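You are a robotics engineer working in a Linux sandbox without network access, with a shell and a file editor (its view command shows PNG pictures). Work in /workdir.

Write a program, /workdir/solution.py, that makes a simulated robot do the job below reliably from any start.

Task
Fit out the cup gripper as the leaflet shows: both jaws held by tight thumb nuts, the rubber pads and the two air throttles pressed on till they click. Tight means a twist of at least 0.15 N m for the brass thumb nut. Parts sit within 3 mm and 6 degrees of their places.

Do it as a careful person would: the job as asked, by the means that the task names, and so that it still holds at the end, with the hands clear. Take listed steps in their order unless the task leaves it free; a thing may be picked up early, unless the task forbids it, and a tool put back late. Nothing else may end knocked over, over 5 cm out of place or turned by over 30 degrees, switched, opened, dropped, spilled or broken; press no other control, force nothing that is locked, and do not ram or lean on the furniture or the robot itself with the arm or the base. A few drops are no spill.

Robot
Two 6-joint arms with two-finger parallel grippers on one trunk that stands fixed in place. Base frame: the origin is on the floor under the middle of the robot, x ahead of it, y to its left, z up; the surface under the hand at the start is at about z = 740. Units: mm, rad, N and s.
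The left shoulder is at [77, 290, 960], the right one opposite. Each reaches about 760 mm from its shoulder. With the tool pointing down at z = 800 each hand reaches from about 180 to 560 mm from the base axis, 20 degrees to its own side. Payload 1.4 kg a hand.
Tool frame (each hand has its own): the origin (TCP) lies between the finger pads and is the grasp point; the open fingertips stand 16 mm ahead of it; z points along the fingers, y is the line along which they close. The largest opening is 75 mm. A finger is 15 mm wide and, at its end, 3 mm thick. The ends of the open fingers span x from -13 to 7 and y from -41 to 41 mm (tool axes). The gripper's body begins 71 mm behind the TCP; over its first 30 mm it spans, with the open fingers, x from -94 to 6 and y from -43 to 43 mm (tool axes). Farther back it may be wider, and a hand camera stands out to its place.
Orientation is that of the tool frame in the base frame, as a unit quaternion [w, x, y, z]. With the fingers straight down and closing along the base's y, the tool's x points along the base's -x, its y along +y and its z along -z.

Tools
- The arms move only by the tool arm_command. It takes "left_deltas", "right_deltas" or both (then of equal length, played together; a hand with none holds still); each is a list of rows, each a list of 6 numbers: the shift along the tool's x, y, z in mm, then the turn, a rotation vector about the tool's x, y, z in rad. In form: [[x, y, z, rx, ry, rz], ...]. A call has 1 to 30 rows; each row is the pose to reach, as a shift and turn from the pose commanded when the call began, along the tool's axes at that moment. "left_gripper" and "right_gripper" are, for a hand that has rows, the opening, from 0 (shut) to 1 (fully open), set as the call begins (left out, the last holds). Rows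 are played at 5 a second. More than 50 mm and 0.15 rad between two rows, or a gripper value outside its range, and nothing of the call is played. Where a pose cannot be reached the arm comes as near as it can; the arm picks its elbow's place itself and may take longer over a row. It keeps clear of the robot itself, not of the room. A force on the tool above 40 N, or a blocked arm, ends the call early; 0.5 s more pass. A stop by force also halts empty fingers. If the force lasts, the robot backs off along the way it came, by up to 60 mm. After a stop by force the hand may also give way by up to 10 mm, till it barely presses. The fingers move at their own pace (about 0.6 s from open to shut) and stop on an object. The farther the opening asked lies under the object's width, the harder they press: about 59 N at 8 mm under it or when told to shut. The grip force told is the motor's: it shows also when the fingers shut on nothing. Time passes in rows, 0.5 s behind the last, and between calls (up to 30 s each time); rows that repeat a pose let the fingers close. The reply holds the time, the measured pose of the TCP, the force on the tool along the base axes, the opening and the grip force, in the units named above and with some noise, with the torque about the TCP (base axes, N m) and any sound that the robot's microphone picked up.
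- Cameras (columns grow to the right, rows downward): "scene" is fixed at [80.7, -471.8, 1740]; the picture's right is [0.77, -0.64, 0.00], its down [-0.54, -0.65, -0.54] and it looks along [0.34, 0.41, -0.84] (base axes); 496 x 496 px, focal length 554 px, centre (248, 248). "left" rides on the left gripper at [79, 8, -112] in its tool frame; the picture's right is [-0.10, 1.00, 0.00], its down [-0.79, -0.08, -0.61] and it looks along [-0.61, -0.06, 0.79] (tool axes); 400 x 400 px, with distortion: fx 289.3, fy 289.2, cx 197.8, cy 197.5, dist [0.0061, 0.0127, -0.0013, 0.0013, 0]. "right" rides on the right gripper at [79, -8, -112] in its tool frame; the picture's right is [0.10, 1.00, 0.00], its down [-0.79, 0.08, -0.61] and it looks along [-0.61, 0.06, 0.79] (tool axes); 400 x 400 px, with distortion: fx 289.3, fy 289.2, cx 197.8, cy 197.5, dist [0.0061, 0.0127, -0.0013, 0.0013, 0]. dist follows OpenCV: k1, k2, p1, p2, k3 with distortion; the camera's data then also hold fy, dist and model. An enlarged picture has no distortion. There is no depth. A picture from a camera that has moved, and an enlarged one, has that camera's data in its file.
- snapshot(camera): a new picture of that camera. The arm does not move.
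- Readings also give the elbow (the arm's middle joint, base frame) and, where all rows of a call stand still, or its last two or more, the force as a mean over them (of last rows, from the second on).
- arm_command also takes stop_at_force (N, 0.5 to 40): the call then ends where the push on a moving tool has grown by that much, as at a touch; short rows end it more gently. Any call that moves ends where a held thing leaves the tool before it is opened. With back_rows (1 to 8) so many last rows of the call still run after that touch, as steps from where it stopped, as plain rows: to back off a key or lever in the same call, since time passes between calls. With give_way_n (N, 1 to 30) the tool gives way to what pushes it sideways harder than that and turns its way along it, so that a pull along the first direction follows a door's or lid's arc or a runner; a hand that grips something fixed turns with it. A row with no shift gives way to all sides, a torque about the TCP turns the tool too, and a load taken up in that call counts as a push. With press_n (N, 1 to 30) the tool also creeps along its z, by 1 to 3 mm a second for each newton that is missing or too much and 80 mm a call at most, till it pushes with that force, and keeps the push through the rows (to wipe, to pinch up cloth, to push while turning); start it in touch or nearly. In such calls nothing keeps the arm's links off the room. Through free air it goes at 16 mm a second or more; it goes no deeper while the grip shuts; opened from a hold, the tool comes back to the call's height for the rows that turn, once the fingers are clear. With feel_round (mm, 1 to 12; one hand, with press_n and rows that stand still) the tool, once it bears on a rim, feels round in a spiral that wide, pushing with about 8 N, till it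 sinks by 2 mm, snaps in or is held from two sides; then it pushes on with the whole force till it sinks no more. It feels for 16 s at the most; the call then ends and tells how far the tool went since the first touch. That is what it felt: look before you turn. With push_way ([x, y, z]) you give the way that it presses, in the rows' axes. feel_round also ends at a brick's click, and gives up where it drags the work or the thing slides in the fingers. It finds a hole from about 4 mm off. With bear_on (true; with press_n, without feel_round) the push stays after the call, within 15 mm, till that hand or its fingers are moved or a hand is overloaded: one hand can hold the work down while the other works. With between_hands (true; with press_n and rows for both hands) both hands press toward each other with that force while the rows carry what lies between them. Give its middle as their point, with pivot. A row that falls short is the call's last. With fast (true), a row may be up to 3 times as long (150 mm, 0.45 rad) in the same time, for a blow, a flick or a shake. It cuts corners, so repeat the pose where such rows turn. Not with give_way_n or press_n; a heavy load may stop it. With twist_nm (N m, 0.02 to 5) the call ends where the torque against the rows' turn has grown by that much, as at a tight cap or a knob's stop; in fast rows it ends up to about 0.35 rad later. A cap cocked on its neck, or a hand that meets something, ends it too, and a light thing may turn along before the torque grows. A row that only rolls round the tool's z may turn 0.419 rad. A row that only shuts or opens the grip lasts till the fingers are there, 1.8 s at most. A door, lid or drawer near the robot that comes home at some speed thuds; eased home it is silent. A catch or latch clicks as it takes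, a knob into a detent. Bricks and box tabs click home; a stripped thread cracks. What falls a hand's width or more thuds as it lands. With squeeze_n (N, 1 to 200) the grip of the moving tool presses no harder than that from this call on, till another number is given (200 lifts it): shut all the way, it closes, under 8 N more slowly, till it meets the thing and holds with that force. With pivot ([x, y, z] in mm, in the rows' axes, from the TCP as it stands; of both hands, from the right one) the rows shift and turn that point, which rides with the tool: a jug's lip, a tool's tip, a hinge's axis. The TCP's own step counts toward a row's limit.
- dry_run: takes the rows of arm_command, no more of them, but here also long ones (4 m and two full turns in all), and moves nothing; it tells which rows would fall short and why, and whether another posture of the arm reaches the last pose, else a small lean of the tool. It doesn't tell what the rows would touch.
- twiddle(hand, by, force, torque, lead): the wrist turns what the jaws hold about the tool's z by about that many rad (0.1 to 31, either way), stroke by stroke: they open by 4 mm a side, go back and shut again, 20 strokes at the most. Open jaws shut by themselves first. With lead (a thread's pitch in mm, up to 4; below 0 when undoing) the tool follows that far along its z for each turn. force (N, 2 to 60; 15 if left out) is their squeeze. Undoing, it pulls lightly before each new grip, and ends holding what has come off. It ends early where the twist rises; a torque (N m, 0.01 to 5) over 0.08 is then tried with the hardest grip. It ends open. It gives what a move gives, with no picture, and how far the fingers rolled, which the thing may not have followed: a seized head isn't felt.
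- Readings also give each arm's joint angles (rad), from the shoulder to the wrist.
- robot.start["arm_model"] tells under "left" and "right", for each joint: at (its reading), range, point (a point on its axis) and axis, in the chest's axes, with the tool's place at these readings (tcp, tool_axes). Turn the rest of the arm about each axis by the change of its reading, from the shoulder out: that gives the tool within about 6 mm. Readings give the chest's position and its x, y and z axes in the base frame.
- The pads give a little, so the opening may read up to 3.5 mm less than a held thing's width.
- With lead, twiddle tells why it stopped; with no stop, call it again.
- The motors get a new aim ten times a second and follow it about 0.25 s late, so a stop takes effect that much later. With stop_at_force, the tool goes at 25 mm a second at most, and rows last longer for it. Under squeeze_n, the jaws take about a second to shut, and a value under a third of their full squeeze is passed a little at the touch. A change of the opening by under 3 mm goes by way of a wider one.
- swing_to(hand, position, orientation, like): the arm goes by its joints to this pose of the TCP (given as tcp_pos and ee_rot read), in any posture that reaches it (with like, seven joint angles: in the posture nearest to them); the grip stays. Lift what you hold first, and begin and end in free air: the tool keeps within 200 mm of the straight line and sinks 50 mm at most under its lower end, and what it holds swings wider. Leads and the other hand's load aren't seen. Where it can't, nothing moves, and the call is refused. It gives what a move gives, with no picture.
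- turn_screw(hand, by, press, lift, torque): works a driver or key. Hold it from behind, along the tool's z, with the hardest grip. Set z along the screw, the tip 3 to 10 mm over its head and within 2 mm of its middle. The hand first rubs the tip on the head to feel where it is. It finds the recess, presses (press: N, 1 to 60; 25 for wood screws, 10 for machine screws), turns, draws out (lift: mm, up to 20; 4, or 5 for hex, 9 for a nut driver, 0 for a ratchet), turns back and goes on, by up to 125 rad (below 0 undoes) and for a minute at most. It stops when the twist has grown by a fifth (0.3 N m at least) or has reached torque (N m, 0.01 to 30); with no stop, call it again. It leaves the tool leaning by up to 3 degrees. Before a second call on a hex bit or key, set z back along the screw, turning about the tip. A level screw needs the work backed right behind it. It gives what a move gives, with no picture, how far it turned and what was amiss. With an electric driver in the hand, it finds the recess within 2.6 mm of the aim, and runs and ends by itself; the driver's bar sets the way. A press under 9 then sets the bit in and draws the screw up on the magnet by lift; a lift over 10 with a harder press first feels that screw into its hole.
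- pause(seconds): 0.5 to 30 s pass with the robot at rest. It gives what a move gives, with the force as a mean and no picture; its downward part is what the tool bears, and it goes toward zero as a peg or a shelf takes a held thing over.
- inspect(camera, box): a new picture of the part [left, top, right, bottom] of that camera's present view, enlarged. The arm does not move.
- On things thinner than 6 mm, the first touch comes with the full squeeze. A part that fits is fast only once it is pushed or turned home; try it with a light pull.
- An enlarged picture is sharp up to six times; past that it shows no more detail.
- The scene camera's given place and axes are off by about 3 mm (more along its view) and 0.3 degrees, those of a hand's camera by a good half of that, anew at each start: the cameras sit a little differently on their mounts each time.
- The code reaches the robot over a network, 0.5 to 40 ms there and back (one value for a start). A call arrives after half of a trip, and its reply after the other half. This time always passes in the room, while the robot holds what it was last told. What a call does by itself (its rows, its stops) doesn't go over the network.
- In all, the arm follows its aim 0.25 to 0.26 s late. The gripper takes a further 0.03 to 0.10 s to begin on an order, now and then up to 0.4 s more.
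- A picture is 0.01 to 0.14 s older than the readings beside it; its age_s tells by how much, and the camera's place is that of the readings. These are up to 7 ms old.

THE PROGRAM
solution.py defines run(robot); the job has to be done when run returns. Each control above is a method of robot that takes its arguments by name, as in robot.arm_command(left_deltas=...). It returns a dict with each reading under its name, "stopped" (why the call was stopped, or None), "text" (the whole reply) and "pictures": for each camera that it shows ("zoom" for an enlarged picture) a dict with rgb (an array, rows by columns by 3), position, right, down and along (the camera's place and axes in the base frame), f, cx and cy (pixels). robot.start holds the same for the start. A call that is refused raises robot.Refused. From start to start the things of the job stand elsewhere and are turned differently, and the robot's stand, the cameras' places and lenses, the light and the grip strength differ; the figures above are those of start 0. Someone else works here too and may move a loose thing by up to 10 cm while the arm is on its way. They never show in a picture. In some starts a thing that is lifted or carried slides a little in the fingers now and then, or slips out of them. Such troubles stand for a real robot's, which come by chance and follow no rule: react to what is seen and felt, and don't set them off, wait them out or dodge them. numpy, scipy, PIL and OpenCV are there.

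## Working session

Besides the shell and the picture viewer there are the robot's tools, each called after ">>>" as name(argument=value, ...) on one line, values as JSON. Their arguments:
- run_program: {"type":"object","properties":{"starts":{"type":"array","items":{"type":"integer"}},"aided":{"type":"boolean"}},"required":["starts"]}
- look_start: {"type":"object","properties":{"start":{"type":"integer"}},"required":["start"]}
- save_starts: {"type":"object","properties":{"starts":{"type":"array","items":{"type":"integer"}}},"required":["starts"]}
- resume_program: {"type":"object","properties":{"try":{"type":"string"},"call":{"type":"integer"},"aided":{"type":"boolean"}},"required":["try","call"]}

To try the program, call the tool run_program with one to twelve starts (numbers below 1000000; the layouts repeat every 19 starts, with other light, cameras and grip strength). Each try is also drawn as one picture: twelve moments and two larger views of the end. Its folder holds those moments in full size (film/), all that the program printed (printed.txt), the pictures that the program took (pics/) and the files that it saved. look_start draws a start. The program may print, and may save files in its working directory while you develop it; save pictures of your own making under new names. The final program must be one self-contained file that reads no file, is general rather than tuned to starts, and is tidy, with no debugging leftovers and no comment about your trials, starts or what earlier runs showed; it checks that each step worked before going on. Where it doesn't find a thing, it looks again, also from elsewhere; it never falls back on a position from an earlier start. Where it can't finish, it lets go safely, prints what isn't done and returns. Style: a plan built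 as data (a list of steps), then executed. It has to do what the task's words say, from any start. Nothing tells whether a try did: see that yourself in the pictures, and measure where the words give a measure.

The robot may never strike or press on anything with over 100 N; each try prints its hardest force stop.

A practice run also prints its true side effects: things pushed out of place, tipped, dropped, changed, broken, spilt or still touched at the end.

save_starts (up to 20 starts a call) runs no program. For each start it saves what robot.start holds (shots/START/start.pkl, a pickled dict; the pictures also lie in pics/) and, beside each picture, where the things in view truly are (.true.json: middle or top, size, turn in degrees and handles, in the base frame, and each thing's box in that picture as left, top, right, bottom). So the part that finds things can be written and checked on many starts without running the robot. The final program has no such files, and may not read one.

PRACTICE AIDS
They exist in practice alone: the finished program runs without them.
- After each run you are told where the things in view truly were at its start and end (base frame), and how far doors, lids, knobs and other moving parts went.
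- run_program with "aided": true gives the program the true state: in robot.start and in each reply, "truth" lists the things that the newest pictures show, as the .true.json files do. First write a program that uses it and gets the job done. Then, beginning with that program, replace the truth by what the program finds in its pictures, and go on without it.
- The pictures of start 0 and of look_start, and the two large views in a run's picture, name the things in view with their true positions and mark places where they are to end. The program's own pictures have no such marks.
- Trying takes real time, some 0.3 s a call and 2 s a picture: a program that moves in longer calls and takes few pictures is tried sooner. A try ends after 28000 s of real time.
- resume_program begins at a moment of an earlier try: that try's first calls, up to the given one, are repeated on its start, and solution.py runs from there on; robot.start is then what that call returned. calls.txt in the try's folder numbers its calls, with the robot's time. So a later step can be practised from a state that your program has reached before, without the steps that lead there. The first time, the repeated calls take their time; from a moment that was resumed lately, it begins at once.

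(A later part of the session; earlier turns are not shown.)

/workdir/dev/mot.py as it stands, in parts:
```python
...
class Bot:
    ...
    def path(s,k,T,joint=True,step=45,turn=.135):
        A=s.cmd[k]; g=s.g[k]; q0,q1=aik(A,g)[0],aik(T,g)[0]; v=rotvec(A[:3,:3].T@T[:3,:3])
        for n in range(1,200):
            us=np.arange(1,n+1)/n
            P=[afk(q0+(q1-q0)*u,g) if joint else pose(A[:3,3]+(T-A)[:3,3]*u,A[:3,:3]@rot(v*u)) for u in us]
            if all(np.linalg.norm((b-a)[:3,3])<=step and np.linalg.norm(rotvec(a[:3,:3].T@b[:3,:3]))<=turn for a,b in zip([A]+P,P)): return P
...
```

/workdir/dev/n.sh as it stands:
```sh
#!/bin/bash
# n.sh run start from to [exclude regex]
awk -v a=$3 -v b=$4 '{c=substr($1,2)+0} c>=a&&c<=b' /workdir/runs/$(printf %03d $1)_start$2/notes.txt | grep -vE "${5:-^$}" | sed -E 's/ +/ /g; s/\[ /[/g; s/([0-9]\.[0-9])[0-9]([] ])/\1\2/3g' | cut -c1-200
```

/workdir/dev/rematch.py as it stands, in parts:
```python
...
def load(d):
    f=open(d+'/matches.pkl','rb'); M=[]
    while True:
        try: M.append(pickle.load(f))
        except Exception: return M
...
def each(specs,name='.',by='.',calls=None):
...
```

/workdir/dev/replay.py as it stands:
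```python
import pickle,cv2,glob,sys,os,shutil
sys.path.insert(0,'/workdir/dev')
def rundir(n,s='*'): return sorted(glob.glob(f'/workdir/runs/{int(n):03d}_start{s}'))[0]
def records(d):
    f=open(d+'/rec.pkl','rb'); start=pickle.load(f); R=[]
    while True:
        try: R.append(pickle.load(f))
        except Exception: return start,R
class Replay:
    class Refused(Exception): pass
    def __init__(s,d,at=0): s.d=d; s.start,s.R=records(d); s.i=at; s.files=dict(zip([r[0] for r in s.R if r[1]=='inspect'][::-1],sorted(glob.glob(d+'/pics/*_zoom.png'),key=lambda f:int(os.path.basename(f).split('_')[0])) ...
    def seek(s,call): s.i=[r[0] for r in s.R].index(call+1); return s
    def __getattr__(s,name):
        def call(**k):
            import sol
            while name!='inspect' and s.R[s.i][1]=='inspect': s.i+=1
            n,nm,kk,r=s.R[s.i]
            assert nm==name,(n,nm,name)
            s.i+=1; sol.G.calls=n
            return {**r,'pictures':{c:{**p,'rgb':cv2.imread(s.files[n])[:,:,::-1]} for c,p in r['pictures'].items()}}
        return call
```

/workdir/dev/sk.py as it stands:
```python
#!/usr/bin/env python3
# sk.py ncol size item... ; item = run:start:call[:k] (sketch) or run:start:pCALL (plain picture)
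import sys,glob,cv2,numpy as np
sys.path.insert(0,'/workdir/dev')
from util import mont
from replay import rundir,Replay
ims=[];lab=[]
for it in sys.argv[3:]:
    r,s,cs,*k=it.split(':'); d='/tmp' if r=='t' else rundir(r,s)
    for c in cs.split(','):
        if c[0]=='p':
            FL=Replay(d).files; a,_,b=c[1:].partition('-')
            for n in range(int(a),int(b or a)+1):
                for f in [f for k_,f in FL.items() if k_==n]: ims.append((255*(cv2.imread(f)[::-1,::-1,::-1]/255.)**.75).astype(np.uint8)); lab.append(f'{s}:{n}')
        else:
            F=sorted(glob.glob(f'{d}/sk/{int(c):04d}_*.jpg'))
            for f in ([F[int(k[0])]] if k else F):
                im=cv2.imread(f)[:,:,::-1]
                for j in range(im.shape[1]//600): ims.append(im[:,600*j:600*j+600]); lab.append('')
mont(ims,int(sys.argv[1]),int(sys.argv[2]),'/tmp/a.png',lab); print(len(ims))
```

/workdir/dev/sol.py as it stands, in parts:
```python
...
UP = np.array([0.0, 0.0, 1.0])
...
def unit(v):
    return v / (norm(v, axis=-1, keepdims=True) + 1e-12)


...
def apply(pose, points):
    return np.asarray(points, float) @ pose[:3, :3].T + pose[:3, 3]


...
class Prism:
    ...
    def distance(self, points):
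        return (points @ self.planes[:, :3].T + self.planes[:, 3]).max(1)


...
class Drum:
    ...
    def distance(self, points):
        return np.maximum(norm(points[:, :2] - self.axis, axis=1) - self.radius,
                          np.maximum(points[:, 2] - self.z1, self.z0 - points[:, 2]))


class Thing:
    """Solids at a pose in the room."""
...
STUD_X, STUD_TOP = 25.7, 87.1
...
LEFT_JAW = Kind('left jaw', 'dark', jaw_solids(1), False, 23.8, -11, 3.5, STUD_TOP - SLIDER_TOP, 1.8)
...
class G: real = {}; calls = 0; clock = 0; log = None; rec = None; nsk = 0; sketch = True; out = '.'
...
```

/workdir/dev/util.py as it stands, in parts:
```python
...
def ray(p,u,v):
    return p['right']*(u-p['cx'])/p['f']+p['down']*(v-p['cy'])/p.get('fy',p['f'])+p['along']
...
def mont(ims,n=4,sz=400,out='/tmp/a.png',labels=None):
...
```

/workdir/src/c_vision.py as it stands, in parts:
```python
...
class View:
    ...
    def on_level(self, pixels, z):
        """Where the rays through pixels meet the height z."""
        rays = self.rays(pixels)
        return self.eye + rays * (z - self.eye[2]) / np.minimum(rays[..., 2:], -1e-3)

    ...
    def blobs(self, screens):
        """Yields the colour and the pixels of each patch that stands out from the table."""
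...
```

```bash
cd /workdir && dev/n.sh 21 6 0 60 found;  dev/n.sh 21 6 161 237 'found|pick'| cut -c1-110; python3 dev/sk.py 4 400 21:6:p7-12 21:6:198,204 21:7:p79-84
```

```text
[7 8s] fingers right 0.892 [-1.41 1.73 3.5 -0. -0. 0. ]
[8 8s] search 0.317 -> 0.341
[8 8s] search 0.292 -> 0.372
[8 8s] search 0.274 -> 0.3
[10 13s] search 0.642 -> 0.737
[12 16s] search 0.337 -> 0.393
[14 20s] search 0.375 -> 0.443
[14 20s] search 0.338 -> 0.388
[16 23s] search 0.343 -> 0.374
[16 23s] search 0.341 -> 0.382
[16 23s] search 0.382 -> 0.407
[22 30s] search 0.289 -> 0.33
[22 30s] search 0.33 -> 0.36
[22 30s] search 0.288 -> 0.344
[24 36s] search 0.656 -> 0.726
[26 40s] search 0.349 -> 0.391
[26 40s] search 0.246 -> 0.313
[26 40s] search 0.313 -> 0.372
[28 43s] search 0.35 -> 0.397
[28 43s] search 0.397 -> 0.438
[28 43s] search 0.335 -> 0.38
[30 47s] search 0.289 -> 0.361
[36 53s] search 0.337 -> 0.37
[36 53s] search 0.28 -> 0.303
[38 58s] search 0.625 -> 0.708
[38 58s] search 0.23 -> 0.263
[38 58s] search 0.263 -> 0.368
[40 63s] search 0.342 -> 0.427
[40 63s] search 0.427 -> 0.448
[42 66s] search 0.32 -> 0.363
[42 66s] search 0.363 -> 0.383
[42 66s] search 0.247 -> 0.333
[42 66s] search 0.333 -> 0.358
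[42 66s] calib [0. 0. 0. 0. 0. 0.] [-0. 0.61 -4.24 -40.5 2.3 1.8] [564.4 39.3 740. 0. 0. 0.0] [0.0 0. 0.1 0.0 0.2 0.0]
[52 73s] calib [0. 0. 0. 0. 0. 0.] [0. -0.84 -1.66 -37.4 -52.7 94.2 ] [576.7 13.8 740. 0. 0. -0.0] [0.5 0.6 0.6 0.5 0.4 0.3]
[57 73s] gone rubber pad [459.58 252.04 751.0]
[57 73s] gone rubber pad [478.27 345.4 751.02]
[59 77s] search 0.241 -> 0.272
[59 77s] search 0.272 -> 0.3
[59 77s] search 0.3 -> 0.338
[59 77s] search 0.329 -> 0.357
[59 77s] calib [0. 0. 0. 0. 0. 0.] [0. -2.05 0.8 -37.73 -49.8 85.1 ] [575.2 15.1 740. 0. 0. -0. ] [0.5 1.6 1.1 0.9 0.8 0.7]
[161 186s] bearings 0.88 293 [1.7 0.24 0.6] [3.9 -5.0 6.4]
[161 186s] seated [-0.08 -0.4 0.04 -2.2 2.9 -3.4]
[161 186s] CHECKPOINT begin left thumb nut
[166 193s] leg thumb nut [11.4 10.55 17.79 10.2] right tilt 0.3 from [540.8 -185.4 736.2] 0.202 to [380. -100.
[171 202s] gripped 20.3 57.4
[173 204s] held 0.683 0.689 [0.08 0. 0.1 -0.01 0.4 0. ]
[175 208s] held 0.683 0.708 [0.02 -0. 0.04 -0. 0.1 0. ]
[176 211s] set down [379.07 -99.21 738.2 0. -0. 0.5] [-0.8 0.1 1.1]
[178 214s] leg thumb nut [5.39 10.5 ] left tilt 0.6 from [379.07 -99.2 738.2] -0.872 to [586.0 70.3 819.7 ] 0.
[184 226s] gripped 19.7 57.0
[186 228s] held 0.767 0.736 [0.1 0. 0.22 0.01 0.7 -0. ]
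[189 232s] bearings 0.88 262 [1.56 -0.7 1.1] [0.4 -9.8 1.0]
[189 232s] held 0.78 0.748 [0.05 0. 0.0 -0.0 0.2 0. ]
[189 232s] sight [-2.5 -0.67 22.45 -1.8 13.4 -8. ] F [6. -4.6 1. ]
[192 236s] bearings 0.94 191 [-0.41 -0.1 -0.2] [-4.7 3.7 -0. ]
[192 236s] held 0.761 0.736 [0.02 0. 0.02 -0. 0.1 -0. ]
[192 236s] sight [-1.99 0.09 7.4 6.0 9.3 -2.4] F [-0.2 0.2 -0.7]
[193 238s] lower 4.8 3.5 [-2.15 0.2 5.71 5.5 2.9 -4.4] F [4.4 -3.9 6.3]
[195 238s] bearings 0.92 171 [-0.37 0.1 -1.5] [1.5 4.6 -2.3]
[195 238s] held 0.761 0.755 [0.02 0.01 0.0 0. 0.3 -0. ]
[195 238s] sight [-1.82 -0.02 7.2 2.3 -0.3 -2.0] F [4.4 -3.9 6.3]
[196 242s] lower 4.8 3.5 [-1.81 -0.02 7.5 -1.4 0.3 -3.1] F [5.7 -4.2 5.6]
[198 242s] bearings 0.91 193 [0.01 0.0 0.2] [-2.2 0.3 0.0]
[198 242s] held 0.755 0.73 [0.01 0.0 -0.0 0. 0.3 -0. ]
[198 242s] sight [-1.8 -0. 7.23 0.48 -0.5 -3.1] F [5.7 -4.2 5.6]
[199 247s] lower 4.8 3.5 [-2.71 -0.8 6.75 3.2 3.4 -2.6] F [4.3 -2.7 4.4]
[201 247s] bearings 0.91 168 [-0.6 -1.06 -0.4 ] [0.4 0.9 -0.0]
[201 247s] held 0.78 0.774 [0.02 0.0 0.0 0.0 0.2 -0. ]
[201 247s] sight [-1.74 -0.04 7.1 2.4 3.0 -2.6] F [4.3 -2.7 4.4]
[204 249s] bearings 0.9 208 [0.21 -0.47 2.5] [-1.6 -3.7 -2.1]
[204 249s] held 0.767 0.728 [0.01 0.01 0. -0. -0.5 -0. ]
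[204 249s] sight [-2.39 0.59 10.7 10.7 17.1 2.6] F [3.3 -2.6 -0.6]
[207 252s] bearings 0.91 199 [0.35 1.1 -0.6] [2.1 -2.0 2.1]
[207 252s] held 0.774 0.714 [0.01 0.01 -0.0 0. -0.3 -0. ]
[207 252s] sight [-1.74 0.05 10.6 1.3 6.2 -1.3] F [0.8 -0.1 -0.2]
[208 255s] lower 4.8 3.5 [-1.9 0.25 5.15 1.6 8.1 -1.2] F [-5.1 3.9 3.6]
[210 255s] bearings 0.91 169 [-0.5 0.37 -2.1 ] [-0.0 5.6 1.2 ]
[210 255s] held 0.78 0.756 [0.01 0.0 -0.0 0. -0.2 0. ]
[210 255s] sight [-1.56 -0.28 7.2 -0.4 2.5 -2.4] F [-5.1 3.9 3.6]
[211 259s] lower 4.8 3.5 [-1.27 -0.07 6.8 -0.4 2.5 -2.4] F [-2.5 1.8 5.8]
[213 259s] bearings 0.92 193 [0.13 0.1 -0.4] [0.0 0.3 -2.2]
[213 259s] held 0.767 0.756 [0.01 0. -0.01 0. -0.3 0. ]
[213 259s] sight [-1.43 -0.12 7.3 -0.5 1.9 -0.2] F [-2.5 1.8 5.8]
[214 264s] lower 4.8 3.5 [-1.05 -0.2 8.19 -3.1 -1.4 -1.0] F [4.2 -2.8 5.6]
[216 264s] bearings 0.89 201 [0.38 0.1 0.9] [-0.8 -1.1 1.1]
[216 264s] held 0.774 0.731 [0.01 0.01 -0.0 0. -0.3 0. ]
[216 264s] sight [-1.45 -0.18 7.2 -1.9 -0.9 -2.1] F [4.2 -2.8 5.6]
[219 266s] bearings 0.82 236 [-0.06 -1.7 2.4] [1.6 -6.5 -0.0]
[219 266s] held 0.767 0.742 [0. 0. -0.01 0.01 -0. 0. ]
[219 266s] sight [-2.48 0.96 15.4 1.2 7.1 -1.4] F [8.6 -4.5 -0.1]
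[222 269s] bearings 0.91 191 [0.12 0.9 -1.1] [-1.5 2.1 -0.2]
[222 269s] held 0.774 0.767 [0. 0. -0.01 0.01 0.2 -0. ]
[222 269s] sight [-1.82 0.05 7.3 6.3 7.8 0.1] F [0.3 0.3 0.5]
[223 272s] lower 4.8 3.5 [-1.9 0.4 5.86 0.76 3.1 -5.6] F [2.9 -2.4 4.9]
[225 272s] bearings 0.93 192 [-0.24 0.2 -1.5 ] [-0.6 1.4 1.9]
[225 272s] held 0.755 0.704 [0.01 0. 0.01 0.0 0.3 -0. ]
[225 272s] sight [-1.75 0.1 7.38 0.8 1.9 -7.6] F [2.9 -2.4 4.9]
[226 276s] lower 4.8 3.5 [-2.08 -0.69 7.0 2.5 3.5 -5.0] F [4.6 -3.1 5.8]
[228 276s] bearings 0.93 173 [-0.15 -0.8 -0. ] [0.5 2.8 -4.6]
[228 276s] held 0.792 0.767 [0.01 0. 0.01 0.0 0.0 0. ]
[228 276s] sight [-1.6 0.05 7.11 1.0 1.1 -0.4 ] F [4.6 -3.1 5.8]
[229 281s] lower 4.8 3.5 [-0.65 1.66 7.0 5.1 6.2 2.9] F [2.1 -1.7 4.6]
[231 281s] bearings 0.88 188 [0.4 1.9 -0.19] [-1.2 1.5 4.8]
[231 281s] held 0.774 0.742 [0.02 0. 0.02 0.0 0.2 -0. ]
[231 281s] sight [-1.72 0.05 7.2 5.8 4.5 -1.8] F [2.1 -1.7 4.6]
[234 283s] bearings 0.88 256 [-0.18 -0.6 1.8] [0.7 -0.3 1.5]
[234 283s] held 0.748 0.73 [0.01 0. 0.0 0.0 0.0 -0. ]
[234 283s] sight [-0.99 -0.18 18.9 4.9 3.3 -3.5] F [0.2 -0.3 0.4]
[237 287s] bearings 0.92 191 [0.3 0.3 -0.01] [0.8 -5.9 -1.3]
[237 287s] held 0.774 0.748 [-0. 0. -0.02 0. 0.1 -0. ]
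[237 287s] sight [-1.77 0.09 7.3 3.9 9.7 -0.8] F [-2.2 1.5 -1.7]
[237 287s] SETBACK the thumb nut does not go on [('carry_out', 1420), ('nut_only', 1501), ('start_nut', 1264),
16
```

View /tmp/a.png

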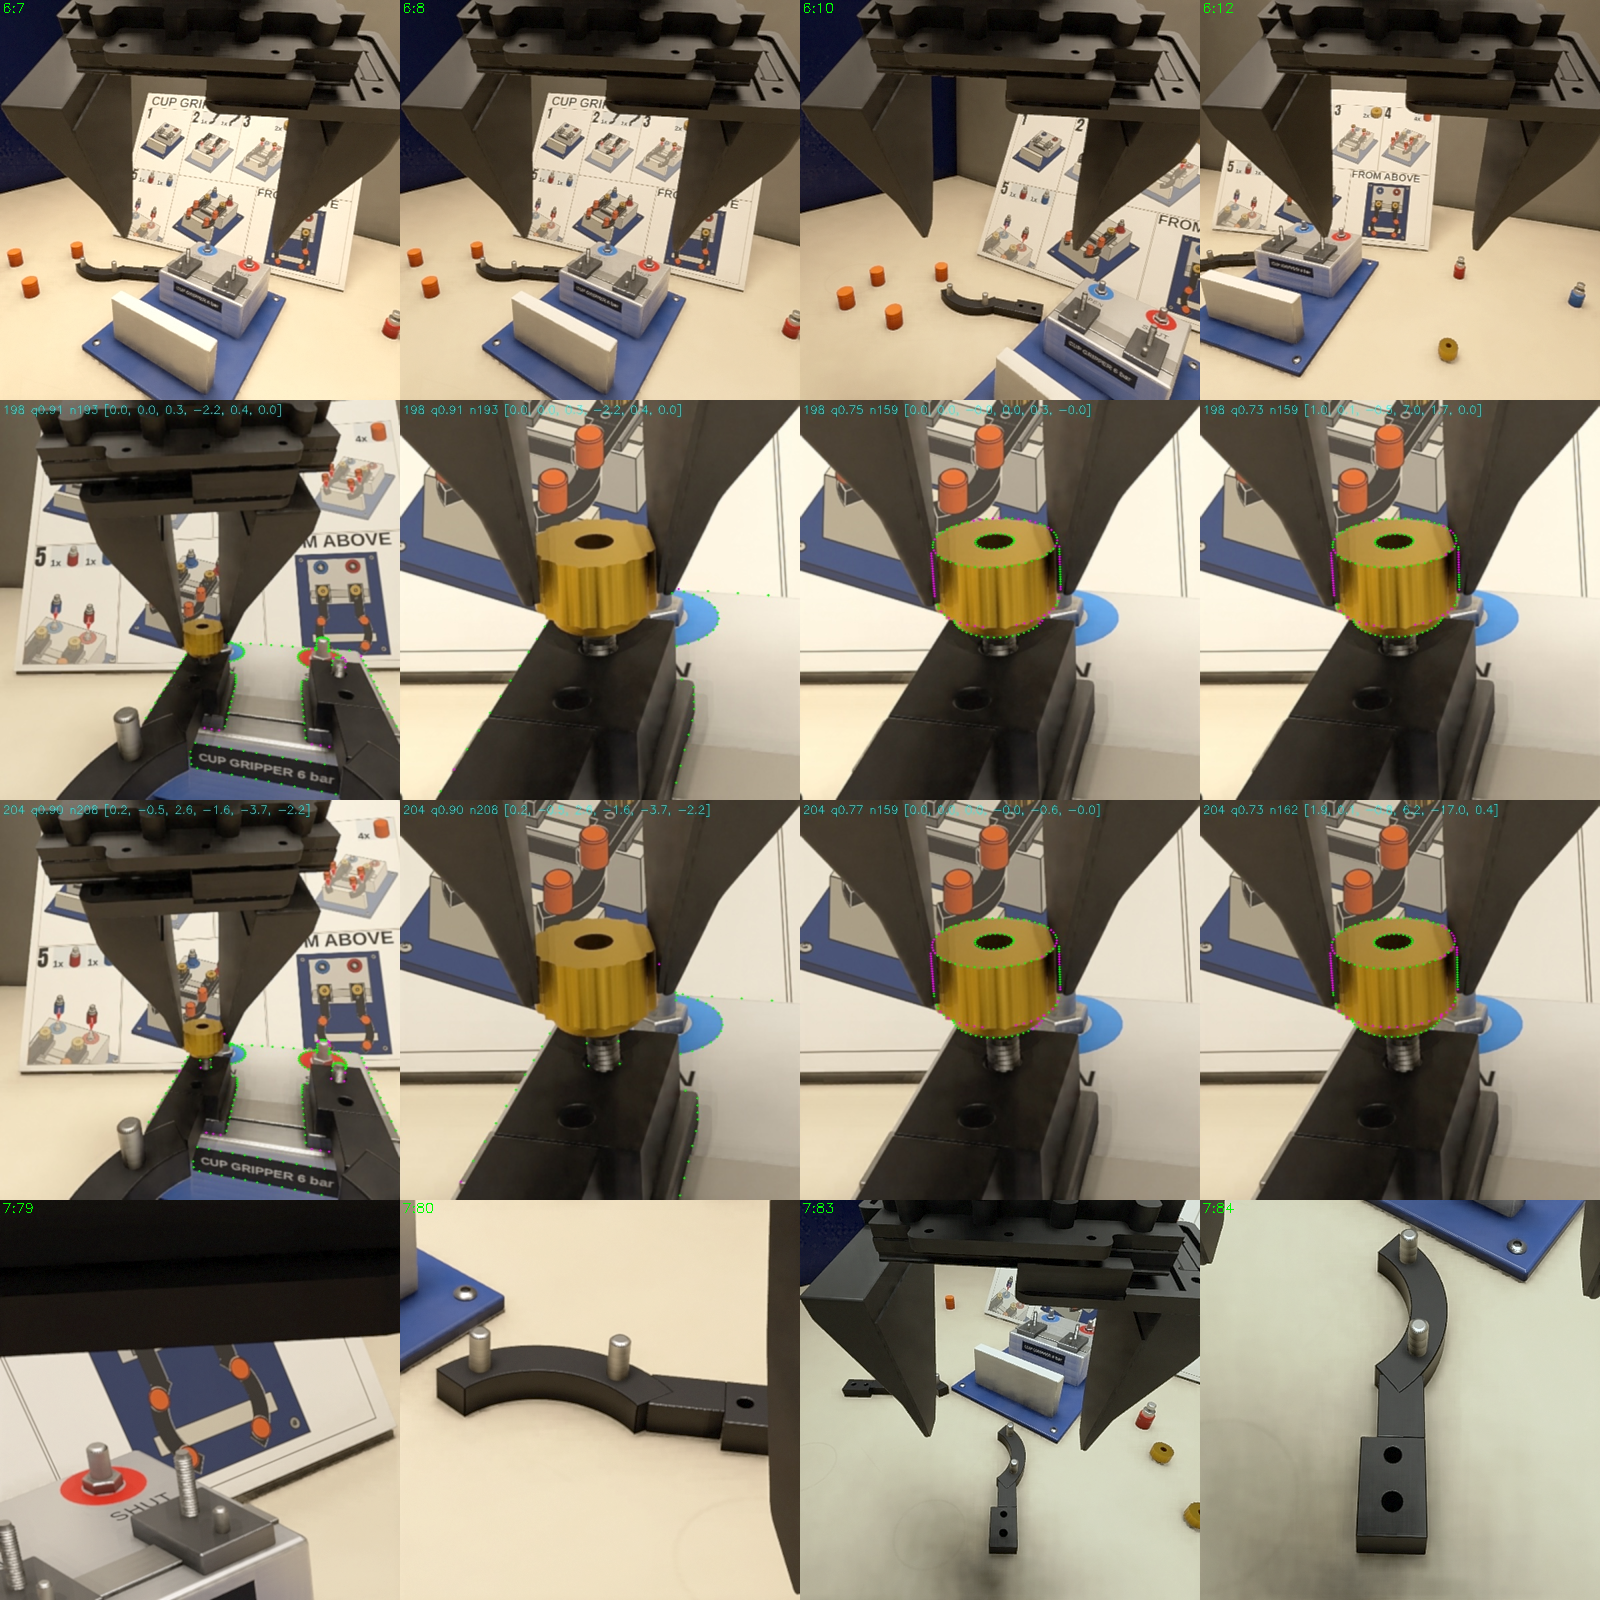

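```bash
cd /workdir && cat > /tmp/p5.py <<'E'
import sys,glob; sys.path.insert(0,'/workdir/dev')
from rematch import *
G.sketch=False
for d in sorted(glob.glob('/workdir/runs/02[01]_*')):
    M=load(d); fx=[m for m in M if m['by'][-1] in('take_bearings','search') and 'take_bearings' in m['by']][0]['things'][0][1]
    _,R=replay.records(d); R={r[0]:r[3] for r in R}
    out=[]
    for m in M:
        if m['things'][0][0]=='thumb nut' and 'slip_on' in m['by'] and m['reach']<1:
            P=inv(fx)@m['things'][0][1]; p=P[:3,3]; seat=np.array([STUD_X,np.sign(p[1])*33,79.7]); e=apply(inv(fx),m['views'][0][4]); ray=unit(p+7*UP-e); o=p-seat
            t=-o[:2]@ray[:2]/(ray[:2]@ray[:2]); c=m['views'][0][0]
            tz=[x['centre'][2] for x in R[c].get('truth',[]) if 'nut' in x['name'] and x['centre'][2]>830]
            out.append(f"{c}: z{o[2]:.1f} t{t:.1f} el{-ray[2]:.2f} zc{o[2]+t*ray[2]:.2f} {tz}")
    print(d[-7:],' | '.join(out[:5]))
E
python3 /tmp/p5.py; dev/n.sh 21 7 71 165 'pad|nut|thro' | head -20;  dev/n.sh 21 10 65 165 'pad|nut|thro|held' | head -20;  python3 dev/sk.py 6 266 21:7:80,83,84
```

```text
_start1 155: z6.2 t-0.4 el0.30 zc6.31 [833.0] | 281: z6.1 t-0.5 el0.33 zc6.26 [833.0]
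_start2 
_start3 188: z6.3 t-0.1 el0.26 zc6.34 [833.0] | 291: z6.0 t-0.7 el0.11 zc6.11 [833.0] | 300: z6.3 t-0.4 el0.05 zc6.33 [834.0]
_start4 168: z6.3 t0.1 el0.51 zc6.29 [833.0] | 261: z6.0 t-0.6 el0.41 zc6.24 [833.0]
start10 353: z6.5 t0.8 el0.37 zc6.21 [833.0]
start11 148: z6.3 t0.2 el0.37 zc6.23 [833.0] | 171: z5.8 t-0.9 el0.42 zc6.18 [833.0, 833.0]
start12 165: z5.9 t-0.7 el0.42 zc6.21 [833.0] | 189: z6.2 t-0.0 el0.29 zc6.24 [833.0, 833.0]
start13 163: z6.2 t0.1 el0.32 zc6.17 [833.0] | 193: z6.0 t-0.2 el0.36 zc6.04 [833.0, 833.0]
start14 184: z6.7 t0.3 el0.44 zc6.54 [833.0] | 213: z6.0 t-0.8 el0.33 zc6.25 [833.0, 833.0]
start15 165: z6.0 t-0.6 el0.36 zc6.25 [833.0] | 189: z6.0 t-0.7 el0.33 zc6.22 [833.0, 833.0]
start16 172: z6.8 t1.1 el0.32 zc6.45 [833.0] | 198: z5.9 t-1.3 el0.33 zc6.30 [833.0, 833.0]
_start5 173: z5.6 t-0.9 el0.34 zc5.96 [833.0] | 197: z6.0 t-0.2 el0.38 zc6.09 [833.0, 833.0]
_start6 195: z7.2 t2.0 el0.43 zc6.36 [833.0] | 198: z7.2 t2.0 el0.43 zc6.37 [833.0] | 201: z7.1 t1.9 el0.43 zc6.31 [833.0] | 210: z7.3 t1.7 el0.43 zc6.52 [833.0] | 213: z7.3 t1.6 el0.43 zc6.63 [833.0]
_start7 289: z6.7 t1.5 el0.29 zc6.22 [833.0] | 318: z6.4 t0.6 el0.38 zc6.14 [833.0, 833.0]
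_start8 150: z6.1 t-0.2 el0.34 zc6.19 [833.0] | 175: z6.2 t0.2 el0.30 zc6.19 [833.0, 833.0]
_start9 187: z5.9 t-1.1 el0.35 zc6.28 [833.0] | 216: z6.4 t0.9 el0.37 zc6.12 [833.0, 833.0]
[71 63s] CHECKPOINT begin left jaw
[80 75s] found left jaw [394.28 -95.89 750.9] -2.514
[88 85s] found left jaw [395.51 -91.88 752.2] -2.506
[128 126s] found left jaw [393.77 -94.59 751.4] -2.512
[138 136s] found left jaw [395.02 -93.63 753.7] -2.512
[156 162s] SETBACK no left jaw was found [('carry_out', 1420), ('seat_jaw', 1218), ('bring', 1176), ('fetch', 1086), ('find', 900)]
[160 166s] CHECKPOINT begin left jaw
[164 172s] bearings 0.9 463 [-0.01 0.39 0.2] [-0.7 0.2 2.2]
[164 172s] on seat None
[65 62s] CHECKPOINT begin left jaw
[71 67s] found left jaw [523.08 -126.32 753.6] 3.035
[71 67s] leg left jaw [213.29 161.29 12.1 7.8] right tilt 0.2 from [464.2 -114.3 739.1] 3.035 to [284.1 -59.6 740. ] -1.571 False
[73 72s] pick 0 miss [-2.19 -1.02 -41.1 ] part [464.2 -114.7 740.0 0.0 0. 3.0]
[75 75s] pick 1 miss [0.55 0.72 2.4] part [464.6 -114.8 740.5 0.0 0. 3.0]
[77 78s] pick 2 miss [-0.24 0.44 -0.2] part [464.3 -114.9 740.5 0.0 0. 3.0]
[78 80s] gripped 23.2 52.0
[83 90s] set down [290.38 -52.22 745.8 0.0 0.0 -1.5] [0.9 -0.5 4.4]
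[85 92s] leg left jaw [2.61 158.61] left tilt 0.5 from [290.3 -52.2 745.8] -1.576 to [580.6 59.6 805.9 ] 0.017 True
[88 102s] search 0.058 -> 0.146
[92 106s] found left jaw [227.64 -38.66 754.5] -2.815
[96 115s] found right jaw [280.24 121.47 753.4] 1.477
[162 199s] SETBACK no left jaw was found [('carry_out', 1420), ('seat_jaw', 1218), ('bring', 1176), ('fetch', 1086), ('find', 900)]
16
```

View /tmp/a.png

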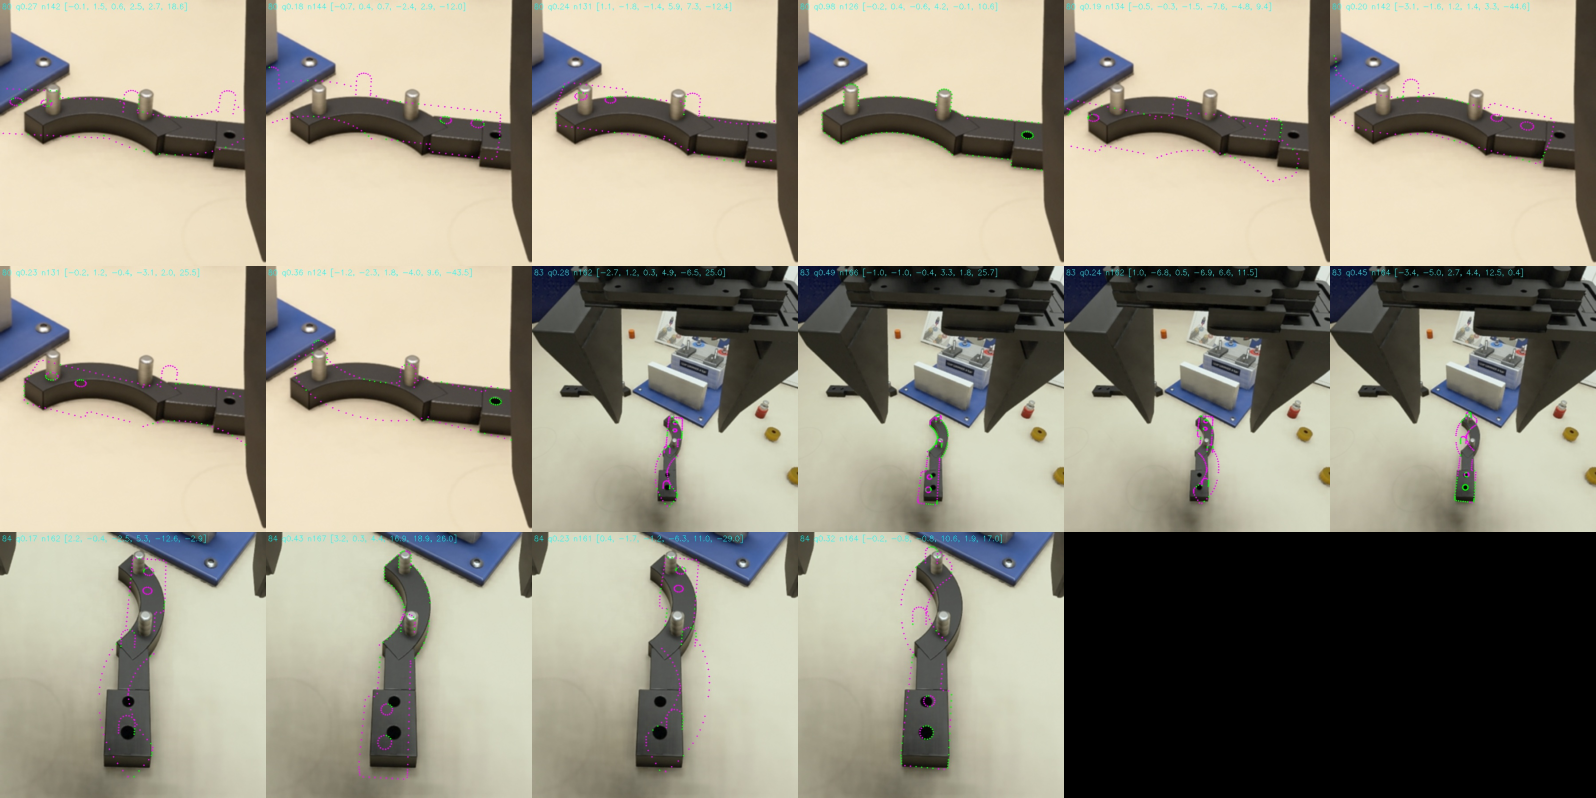

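```bash
cd /workdir && cat > dev/th.py <<'E'
# th.py run start name from to : truth history
import sys; sys.path.insert(0,'/workdir/dev')
import replay
s,R=replay.records(replay.rundir(sys.argv[1],sys.argv[2])); seen=set()
for n,name,k,r in R:
    for t in r.get('truth',[]):
        if sys.argv[3] in t.get('name',''):
            v=(*[int(x) for x in t['centre']],t.get('yaw'),*[int(x) for x in t.get('size',[])],*[(a,b) for a,b in t.items() if a not in('centre','yaw','size','name','box','boxes','seen_in','camera')])
            if v[:4] not in seen and int(sys.argv[4])<=n<=int(sys.argv[5]): print(n,*v,end=' | ')
            seen.add(v[:4])
print()
E
python3 dev/th.py 21 10 'left grip' 60 100; python3 - <<'E'
import sys; sys.path.insert(0,'dev')
import replay
s,R=replay.records(replay.rundir(21,10))
for n,name,k,r in R:
    if 79<=n<=90 and name!='inspect':
        a='left' if 'left_deltas' in k else 'right'
        print(n,a,len(k.get(a+'_deltas',[])),r.get('clock'),r[a+'_tcp_pos'],r[a+'_width'],r[a+'_force'],r[a+'_joint angles'])
E
for s in 3 5 13; do python3 dev/th.py $([ $s = 3 ] && echo 20 || echo 21) $s 'jaw' 0 125; done; python3 dev/sk.py 4 400 21:10:p80-92
```

```text
78 527 -133 755 83.0 35 142 30 ('tilt', 0) ('foot_top_z', [740.0, 770.0]) | 79 524 -134 774 83.0 35 142 30 ('tilt', 1) ('foot_top_z', [758.0, 790.0]) | 81 305 4 782 179.0 35 142 30 ('tilt', 4) ('foot_top_z', [762.0, 801.0]) | 83 305 3 772 178.0 35 142 30 ('tilt', 14) ('foot_top_z', [740.0, 804.0]) | 84 305 3 772 179.0 35 142 30 ('tilt', 14) ('foot_top_z', [740.0, 803.0]) | 87 233 -37 755 108.0 35 142 30 ('tilt', 0) ('foot_top_z', [740.0, 770.0]) | 
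79 right 4 81.2 [476.2, -121.9, 781.6] 23.2 [-1.2, -0.5, -1.6] [0.377, 0.869, 0.0, 1.368, 0.744, 1.634, 0.536]
81 right 22 86.3 [292.9, -45.0, 784.8] 23.2 [-0.3, -0.3, 2.9] [0.829, 0.478, 0.0, 2.044, 0.424, 1.403, -0.672]
83 right 14 89.8 [292.8, -43.9, 767.3] 23.2 [0.9, -0.5, 4.4] [0.838, 0.543, 0.0, 2.03, 0.4, 1.421, -0.663]
84 right 1 90.7 [290.9, -45.3, 765.4] 41.9 [0.3, -0.8, 1.6] [0.84, 0.545, 0.0, 2.035, 0.398, 1.421, -0.665]
85 right 6 92.5 [291.0, -46.3, 799.1] 41.9 [0.2, 0.4, -1.0] [0.838, 0.461, 0.0, 1.998, 0.522, 1.421, -0.667]
86 right 21 97.2 [291.5, -440.0, 958.8] 41.9 [2.7, -1.1, 0.9] [-0.571, 0.073, 0.0, 1.822, 1.147, 1.534, 0.028]
87 left 22 102.2 [294.2, -54.5, 816.1] 41.8 [-0.4, 0.0, 2.5] [0.96, 0.483, 0.0, 1.941, 0.253, 1.356, -0.59]
89 left 5 104.1 [293.9, -51.1, 902.8] 41.8 [1.1, 0.5, -2.3] [0.958, 0.333, 0.0, 1.773, 0.578, 1.36, -0.595]
90 left 9 106.4 [248.2, 39.1, 920.1] 74.9 [-0.2, -0.4, 0.7] [0.969, 0.141, 0.0, 1.901, 0.841, 1.623, 0.038]
1 513 -176 755 85.0 35 142 30 ('tilt', 0) ('foot_top_z', [740.0, 770.0]) | 1 619 181 755 117.0 35 142 30 ('tilt', 0) ('foot_top_z', [740.0, 770.0]) | 64 514 -177 755 85.0 35 142 30 ('tilt', 0) ('foot_top_z', [740.0, 770.0]) | 65 511 -177 774 85.0 35 142 30 ('tilt', 1) ('foot_top_z', [758.0, 790.0]) | 67 298 -51 771 -180.0 35 142 30 ('tilt', 0) ('foot_top_z', [756.0, 787.0]) | 69 299 -51 755 -180.0 35 142 30 ('tilt', 0) ('foot_top_z', [740.0, 771.0]) | 78 296 -47 775 -180.0 35 142 30 ('tilt', 1) ('foot_top_z', [759.0, 791.0]) | 80 575 57 853 -91.0 35 142 30 ('tilt', 1) ('foot_top_z', [837.0, 869.0]) | 83 577 60 845 -90.0 35 142 30 ('tilt', 0) ('foot_top_z', [829.0, 860.0]) | 86 576 60 843 -90.0 35 142 30 ('tilt', 1) ('foot_top_z', [828.0, 859.0]) | 89 578 59 821 -90.0 35 142 30 ('tilt', 1) ('foot_top_z', [806.0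, 836.0]) | 100 555 243 755 120.0 35 142 30 ('tilt', 0) ('foot_top_z', [740.0, 770.0]) | 117 552 243 774 120.0 35 142 30 ('tilt', 1) ('foot_top_z', [758.0, 790.0]) | 119 340 10 771 1.0 35 142 30 ('tilt', 0) ('foot_top_z', [755.0, 786.0]) | 121 342 8 755 1.0 35 142 30 ('tilt', 1) ('foot_top_z', [740.0, 771.0]) | 122 341 8 755 1.0 35 142 30 ('tilt', 0) ('foot_top_z', [740.0, 770.0]) | 
1 429 -68 755 -160.0 35 142 30 ('tilt', 0) ('foot_top_z', [740.0, 770.0]) | 1 343 197 755 28.0 35 142 30 ('tilt', 0) ('foot_top_z', [740.0, 770.0]) | 69 430 -68 755 -160.0 35 142 30 ('tilt', 0) ('foot_top_z', [740.0, 770.0]) | 70 427 -66 774 -160.0 35 142 30 ('tilt', 1) ('foot_top_z', [758.0, 790.0]) | 71 428 -66 774 -160.0 35 142 30 ('tilt', 1) ('foot_top_z', [758.0, 790.0]) | 72 525 57 855 -91.0 35 142 30 ('tilt', 0) ('foot_top_z', [839.0, 871.0]) | 75 527 59 843 -90.0 35 142 30 ('tilt', 0) ('foot_top_z', [827.0, 858.0]) | 78 528 59 821 -90.0 35 142 30 ('tilt', 0) ('foot_top_z', [806.0, 836.0]) | 
1 366 -70 755 -36.0 35 142 30 ('tilt', 0) ('foot_top_z', [740.0, 770.0]) | 1 573 212 755 97.0 35 142 30 ('tilt', 0) ('foot_top_z', [740.0, 770.0]) | 82 365 -69 774 -36.0 35 142 30 ('tilt', 1) ('foot_top_z', [758.0, 789.0]) | 84 526 61 858 -90.0 35 142 30 ('tilt', 0) ('foot_top_z', [843.0, 873.0]) | 85 526 61 857 -90.0 35 142 30 ('tilt', 0) ('foot_top_z', [842.0, 873.0]) | 87 527 58 845 -90.0 35 142 30 ('tilt', 0) ('foot_top_z', [830.0, 860.0]) | 90 528 59 821 -90.0 35 142 30 ('tilt', 0) ('foot_top_z', [806.0, 836.0]) | 111 570 212 773 97.0 35 142 30 ('tilt', 1) ('foot_top_z', [757.0, 790.0]) | 113 302 4 771 1.0 35 142 30 ('tilt', 0) ('foot_top_z', [756.0, 786.0]) | 115 301 4 755 1.0 35 142 30 ('tilt', 0) ('foot_top_z', [740.0, 770.0]) | 116 302 4 755 1.0 35 142 30 ('tilt', 0) ('foot_top_z', [740.0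, 770.0]) | 123 302 4 755 0.0 35 142 30 ('tilt', 0) ('foot_top_z', [740.0, 770.0]) | 124 299 0 775 0.0 35 142 30 ('tilt', 1) ('foot_top_z', [759.0, 791.0]) | 
5
```

View /tmp/a.png

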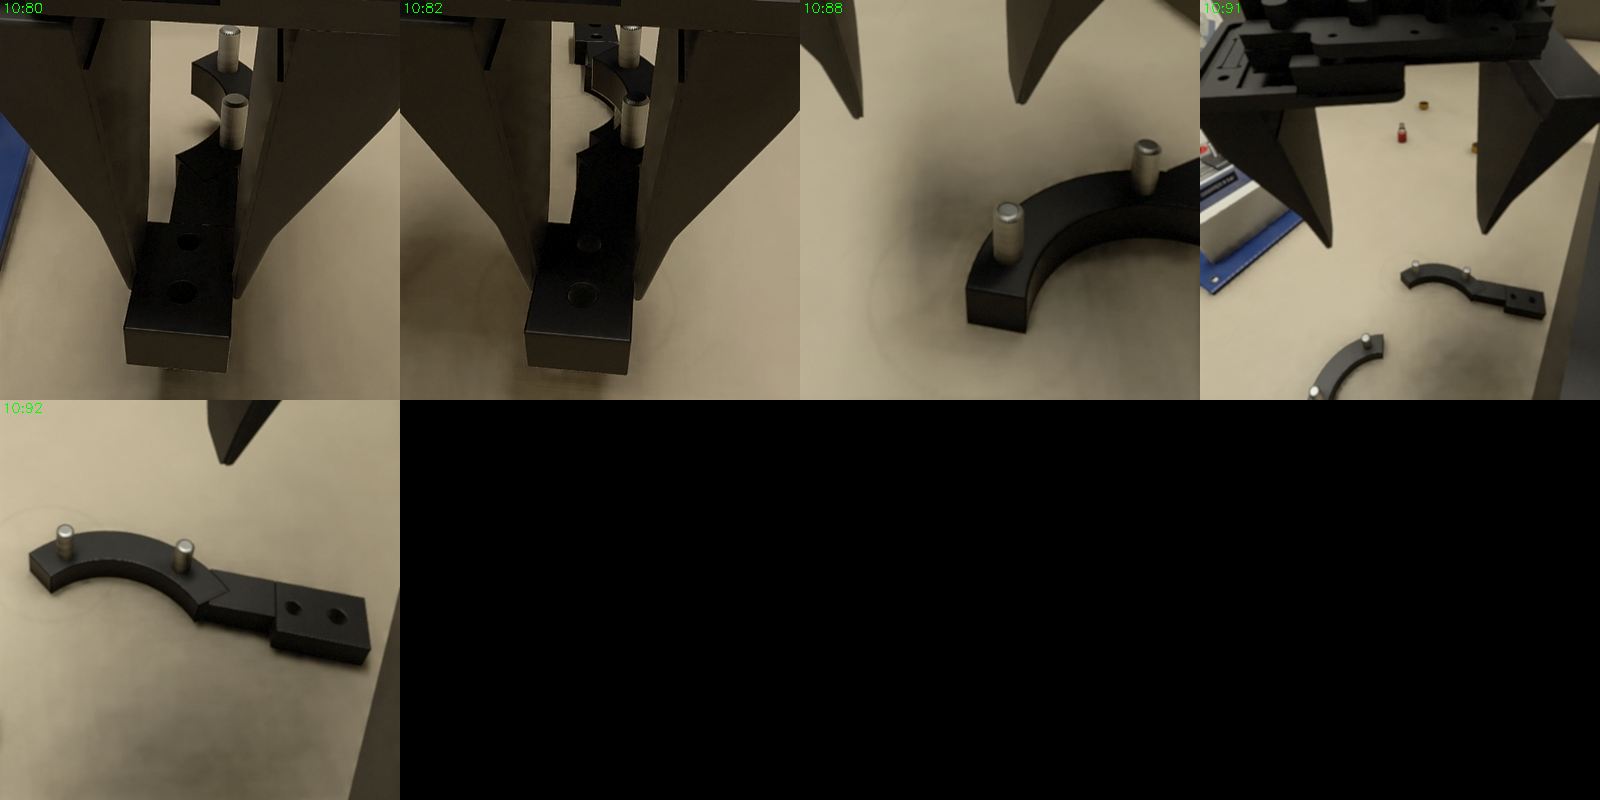

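```bash
cd /workdir && cat > /tmp/p6.py <<'E'
import sys,glob; sys.path.insert(0,'/workdir/dev')
from rematch import *
from util import mont
G.sketch=False; done=set(); ims=[]
col={'orange':(255,128,0),'red':(255,0,0),'brass':(255,255,0),'blue':(0,80,255),'dark':(0,255,0)}
for d,m,V,T,S in each('21:6','fixture','spot_fixture',[8,10,12,14]):
    c=m['views'][0][0]
    if c in done: continue
    done.add(c); im=V[0].image.astype(np.uint8).copy()
    for colour,px in V[0].blobs(S):
        p=(px+.5).astype(int); im[p[:,1],p[:,0]]=col[colour]
        if colour in('red','blue') and c==8: print(colour,len(px),V[0].on_level(px,798).mean(0).round(),end='; ')
    ims.append(im[::-1,::-1])
mont(ims,4,400)
E
python3 /tmp/p6.py; cp /tmp/a.png /tmp/b.png; python3 dev/sk.py 4 400 21:6:10; python3 -c "
import cv2,numpy as np
cv2.imwrite('/tmp/a.png',np.vstack([cv2.imread('/tmp/b.png'),cv2.imread('/tmp/a.png')[:400]]))"
```

```text
red 187 [ 615. -170.  798.]; red 145 [612.  -9. 798.]; red 15 [656. -65. 798.]; red 20 [646. -34. 798.]; red 22 [696. -55. 798.]; red 46 [689. 105. 798.]; red 29 [698. 152. 798.]; red 8 [633. 187. 798.]; red 29 [767. 119. 798.]; red 13 [753. 319. 798.]; red 4 [1092.  387.  798.]; blue 8573 [475. -30. 798.]; blue 299 [727. -59. 798.]; blue 59 [650. -49. 798.]; blue 33 [649. -21. 798.]; blue 197 [692. -39. 798.]; blue 357 [645.  61. 798.]; blue 125 [627. 104. 798.]; blue 16 [780. 164. 798.]; blue 2139 [630. 679. 798.]; blue 9 [766. 274. 798.]; blue 36 [938. 507. 798.]; blue 26 [994. 489. 798.]; 3
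```

View /tmp/a.png

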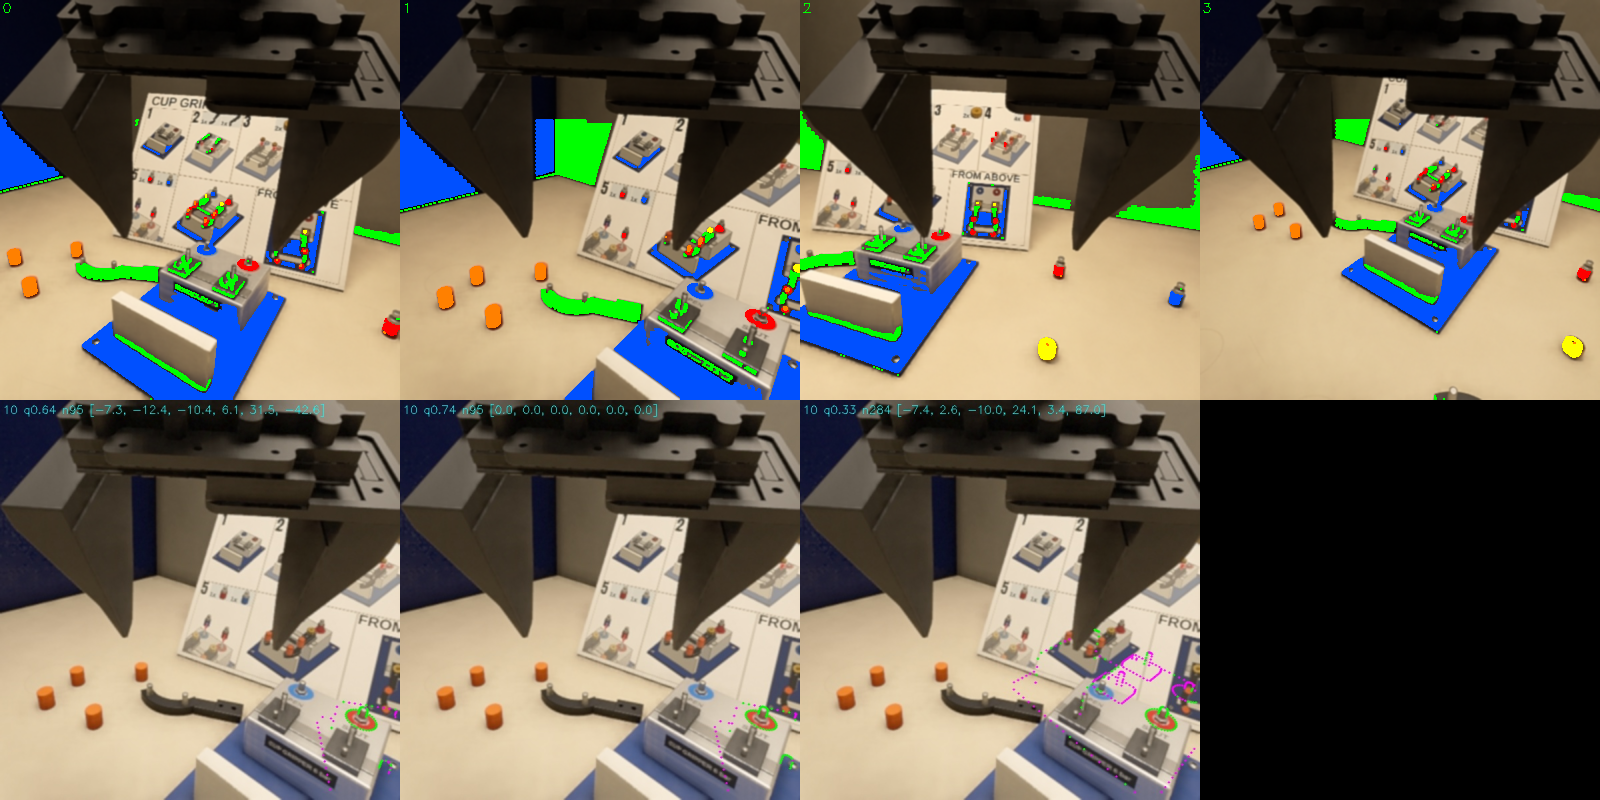

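```bash
cd /workdir/dev && python3 - <<'E'
import sys; sys.path.insert(0,'/workdir/dev')
from sol import *
# footprint statistics of a jaw
t=Thing(LEFT_JAW.solids,np.eye(4)); g=np.mgrid[-140:20:1.,-20:30:1.,7:8].reshape(3,-1).T; P=g[t.distance(g)<0]
c=P.mean(0); w=np.linalg.svd(P-c,full_matrices=False)[2][0]; w*=np.sign(w[0]); a=(P-c)@w
print(c,np.arctan2(w[1],w[0]),np.percentile(a,(.5,99.5)),t.middle, c+w*np.percentile(a,(.5,99.5)).mean())
E
```

```text
[-54.29   5.6    7.  ] -0.09678756256157824 [-72.42  65.5 ] [-59.61   5.82  15.2 ] [-57.73   5.93   7.  ]
```

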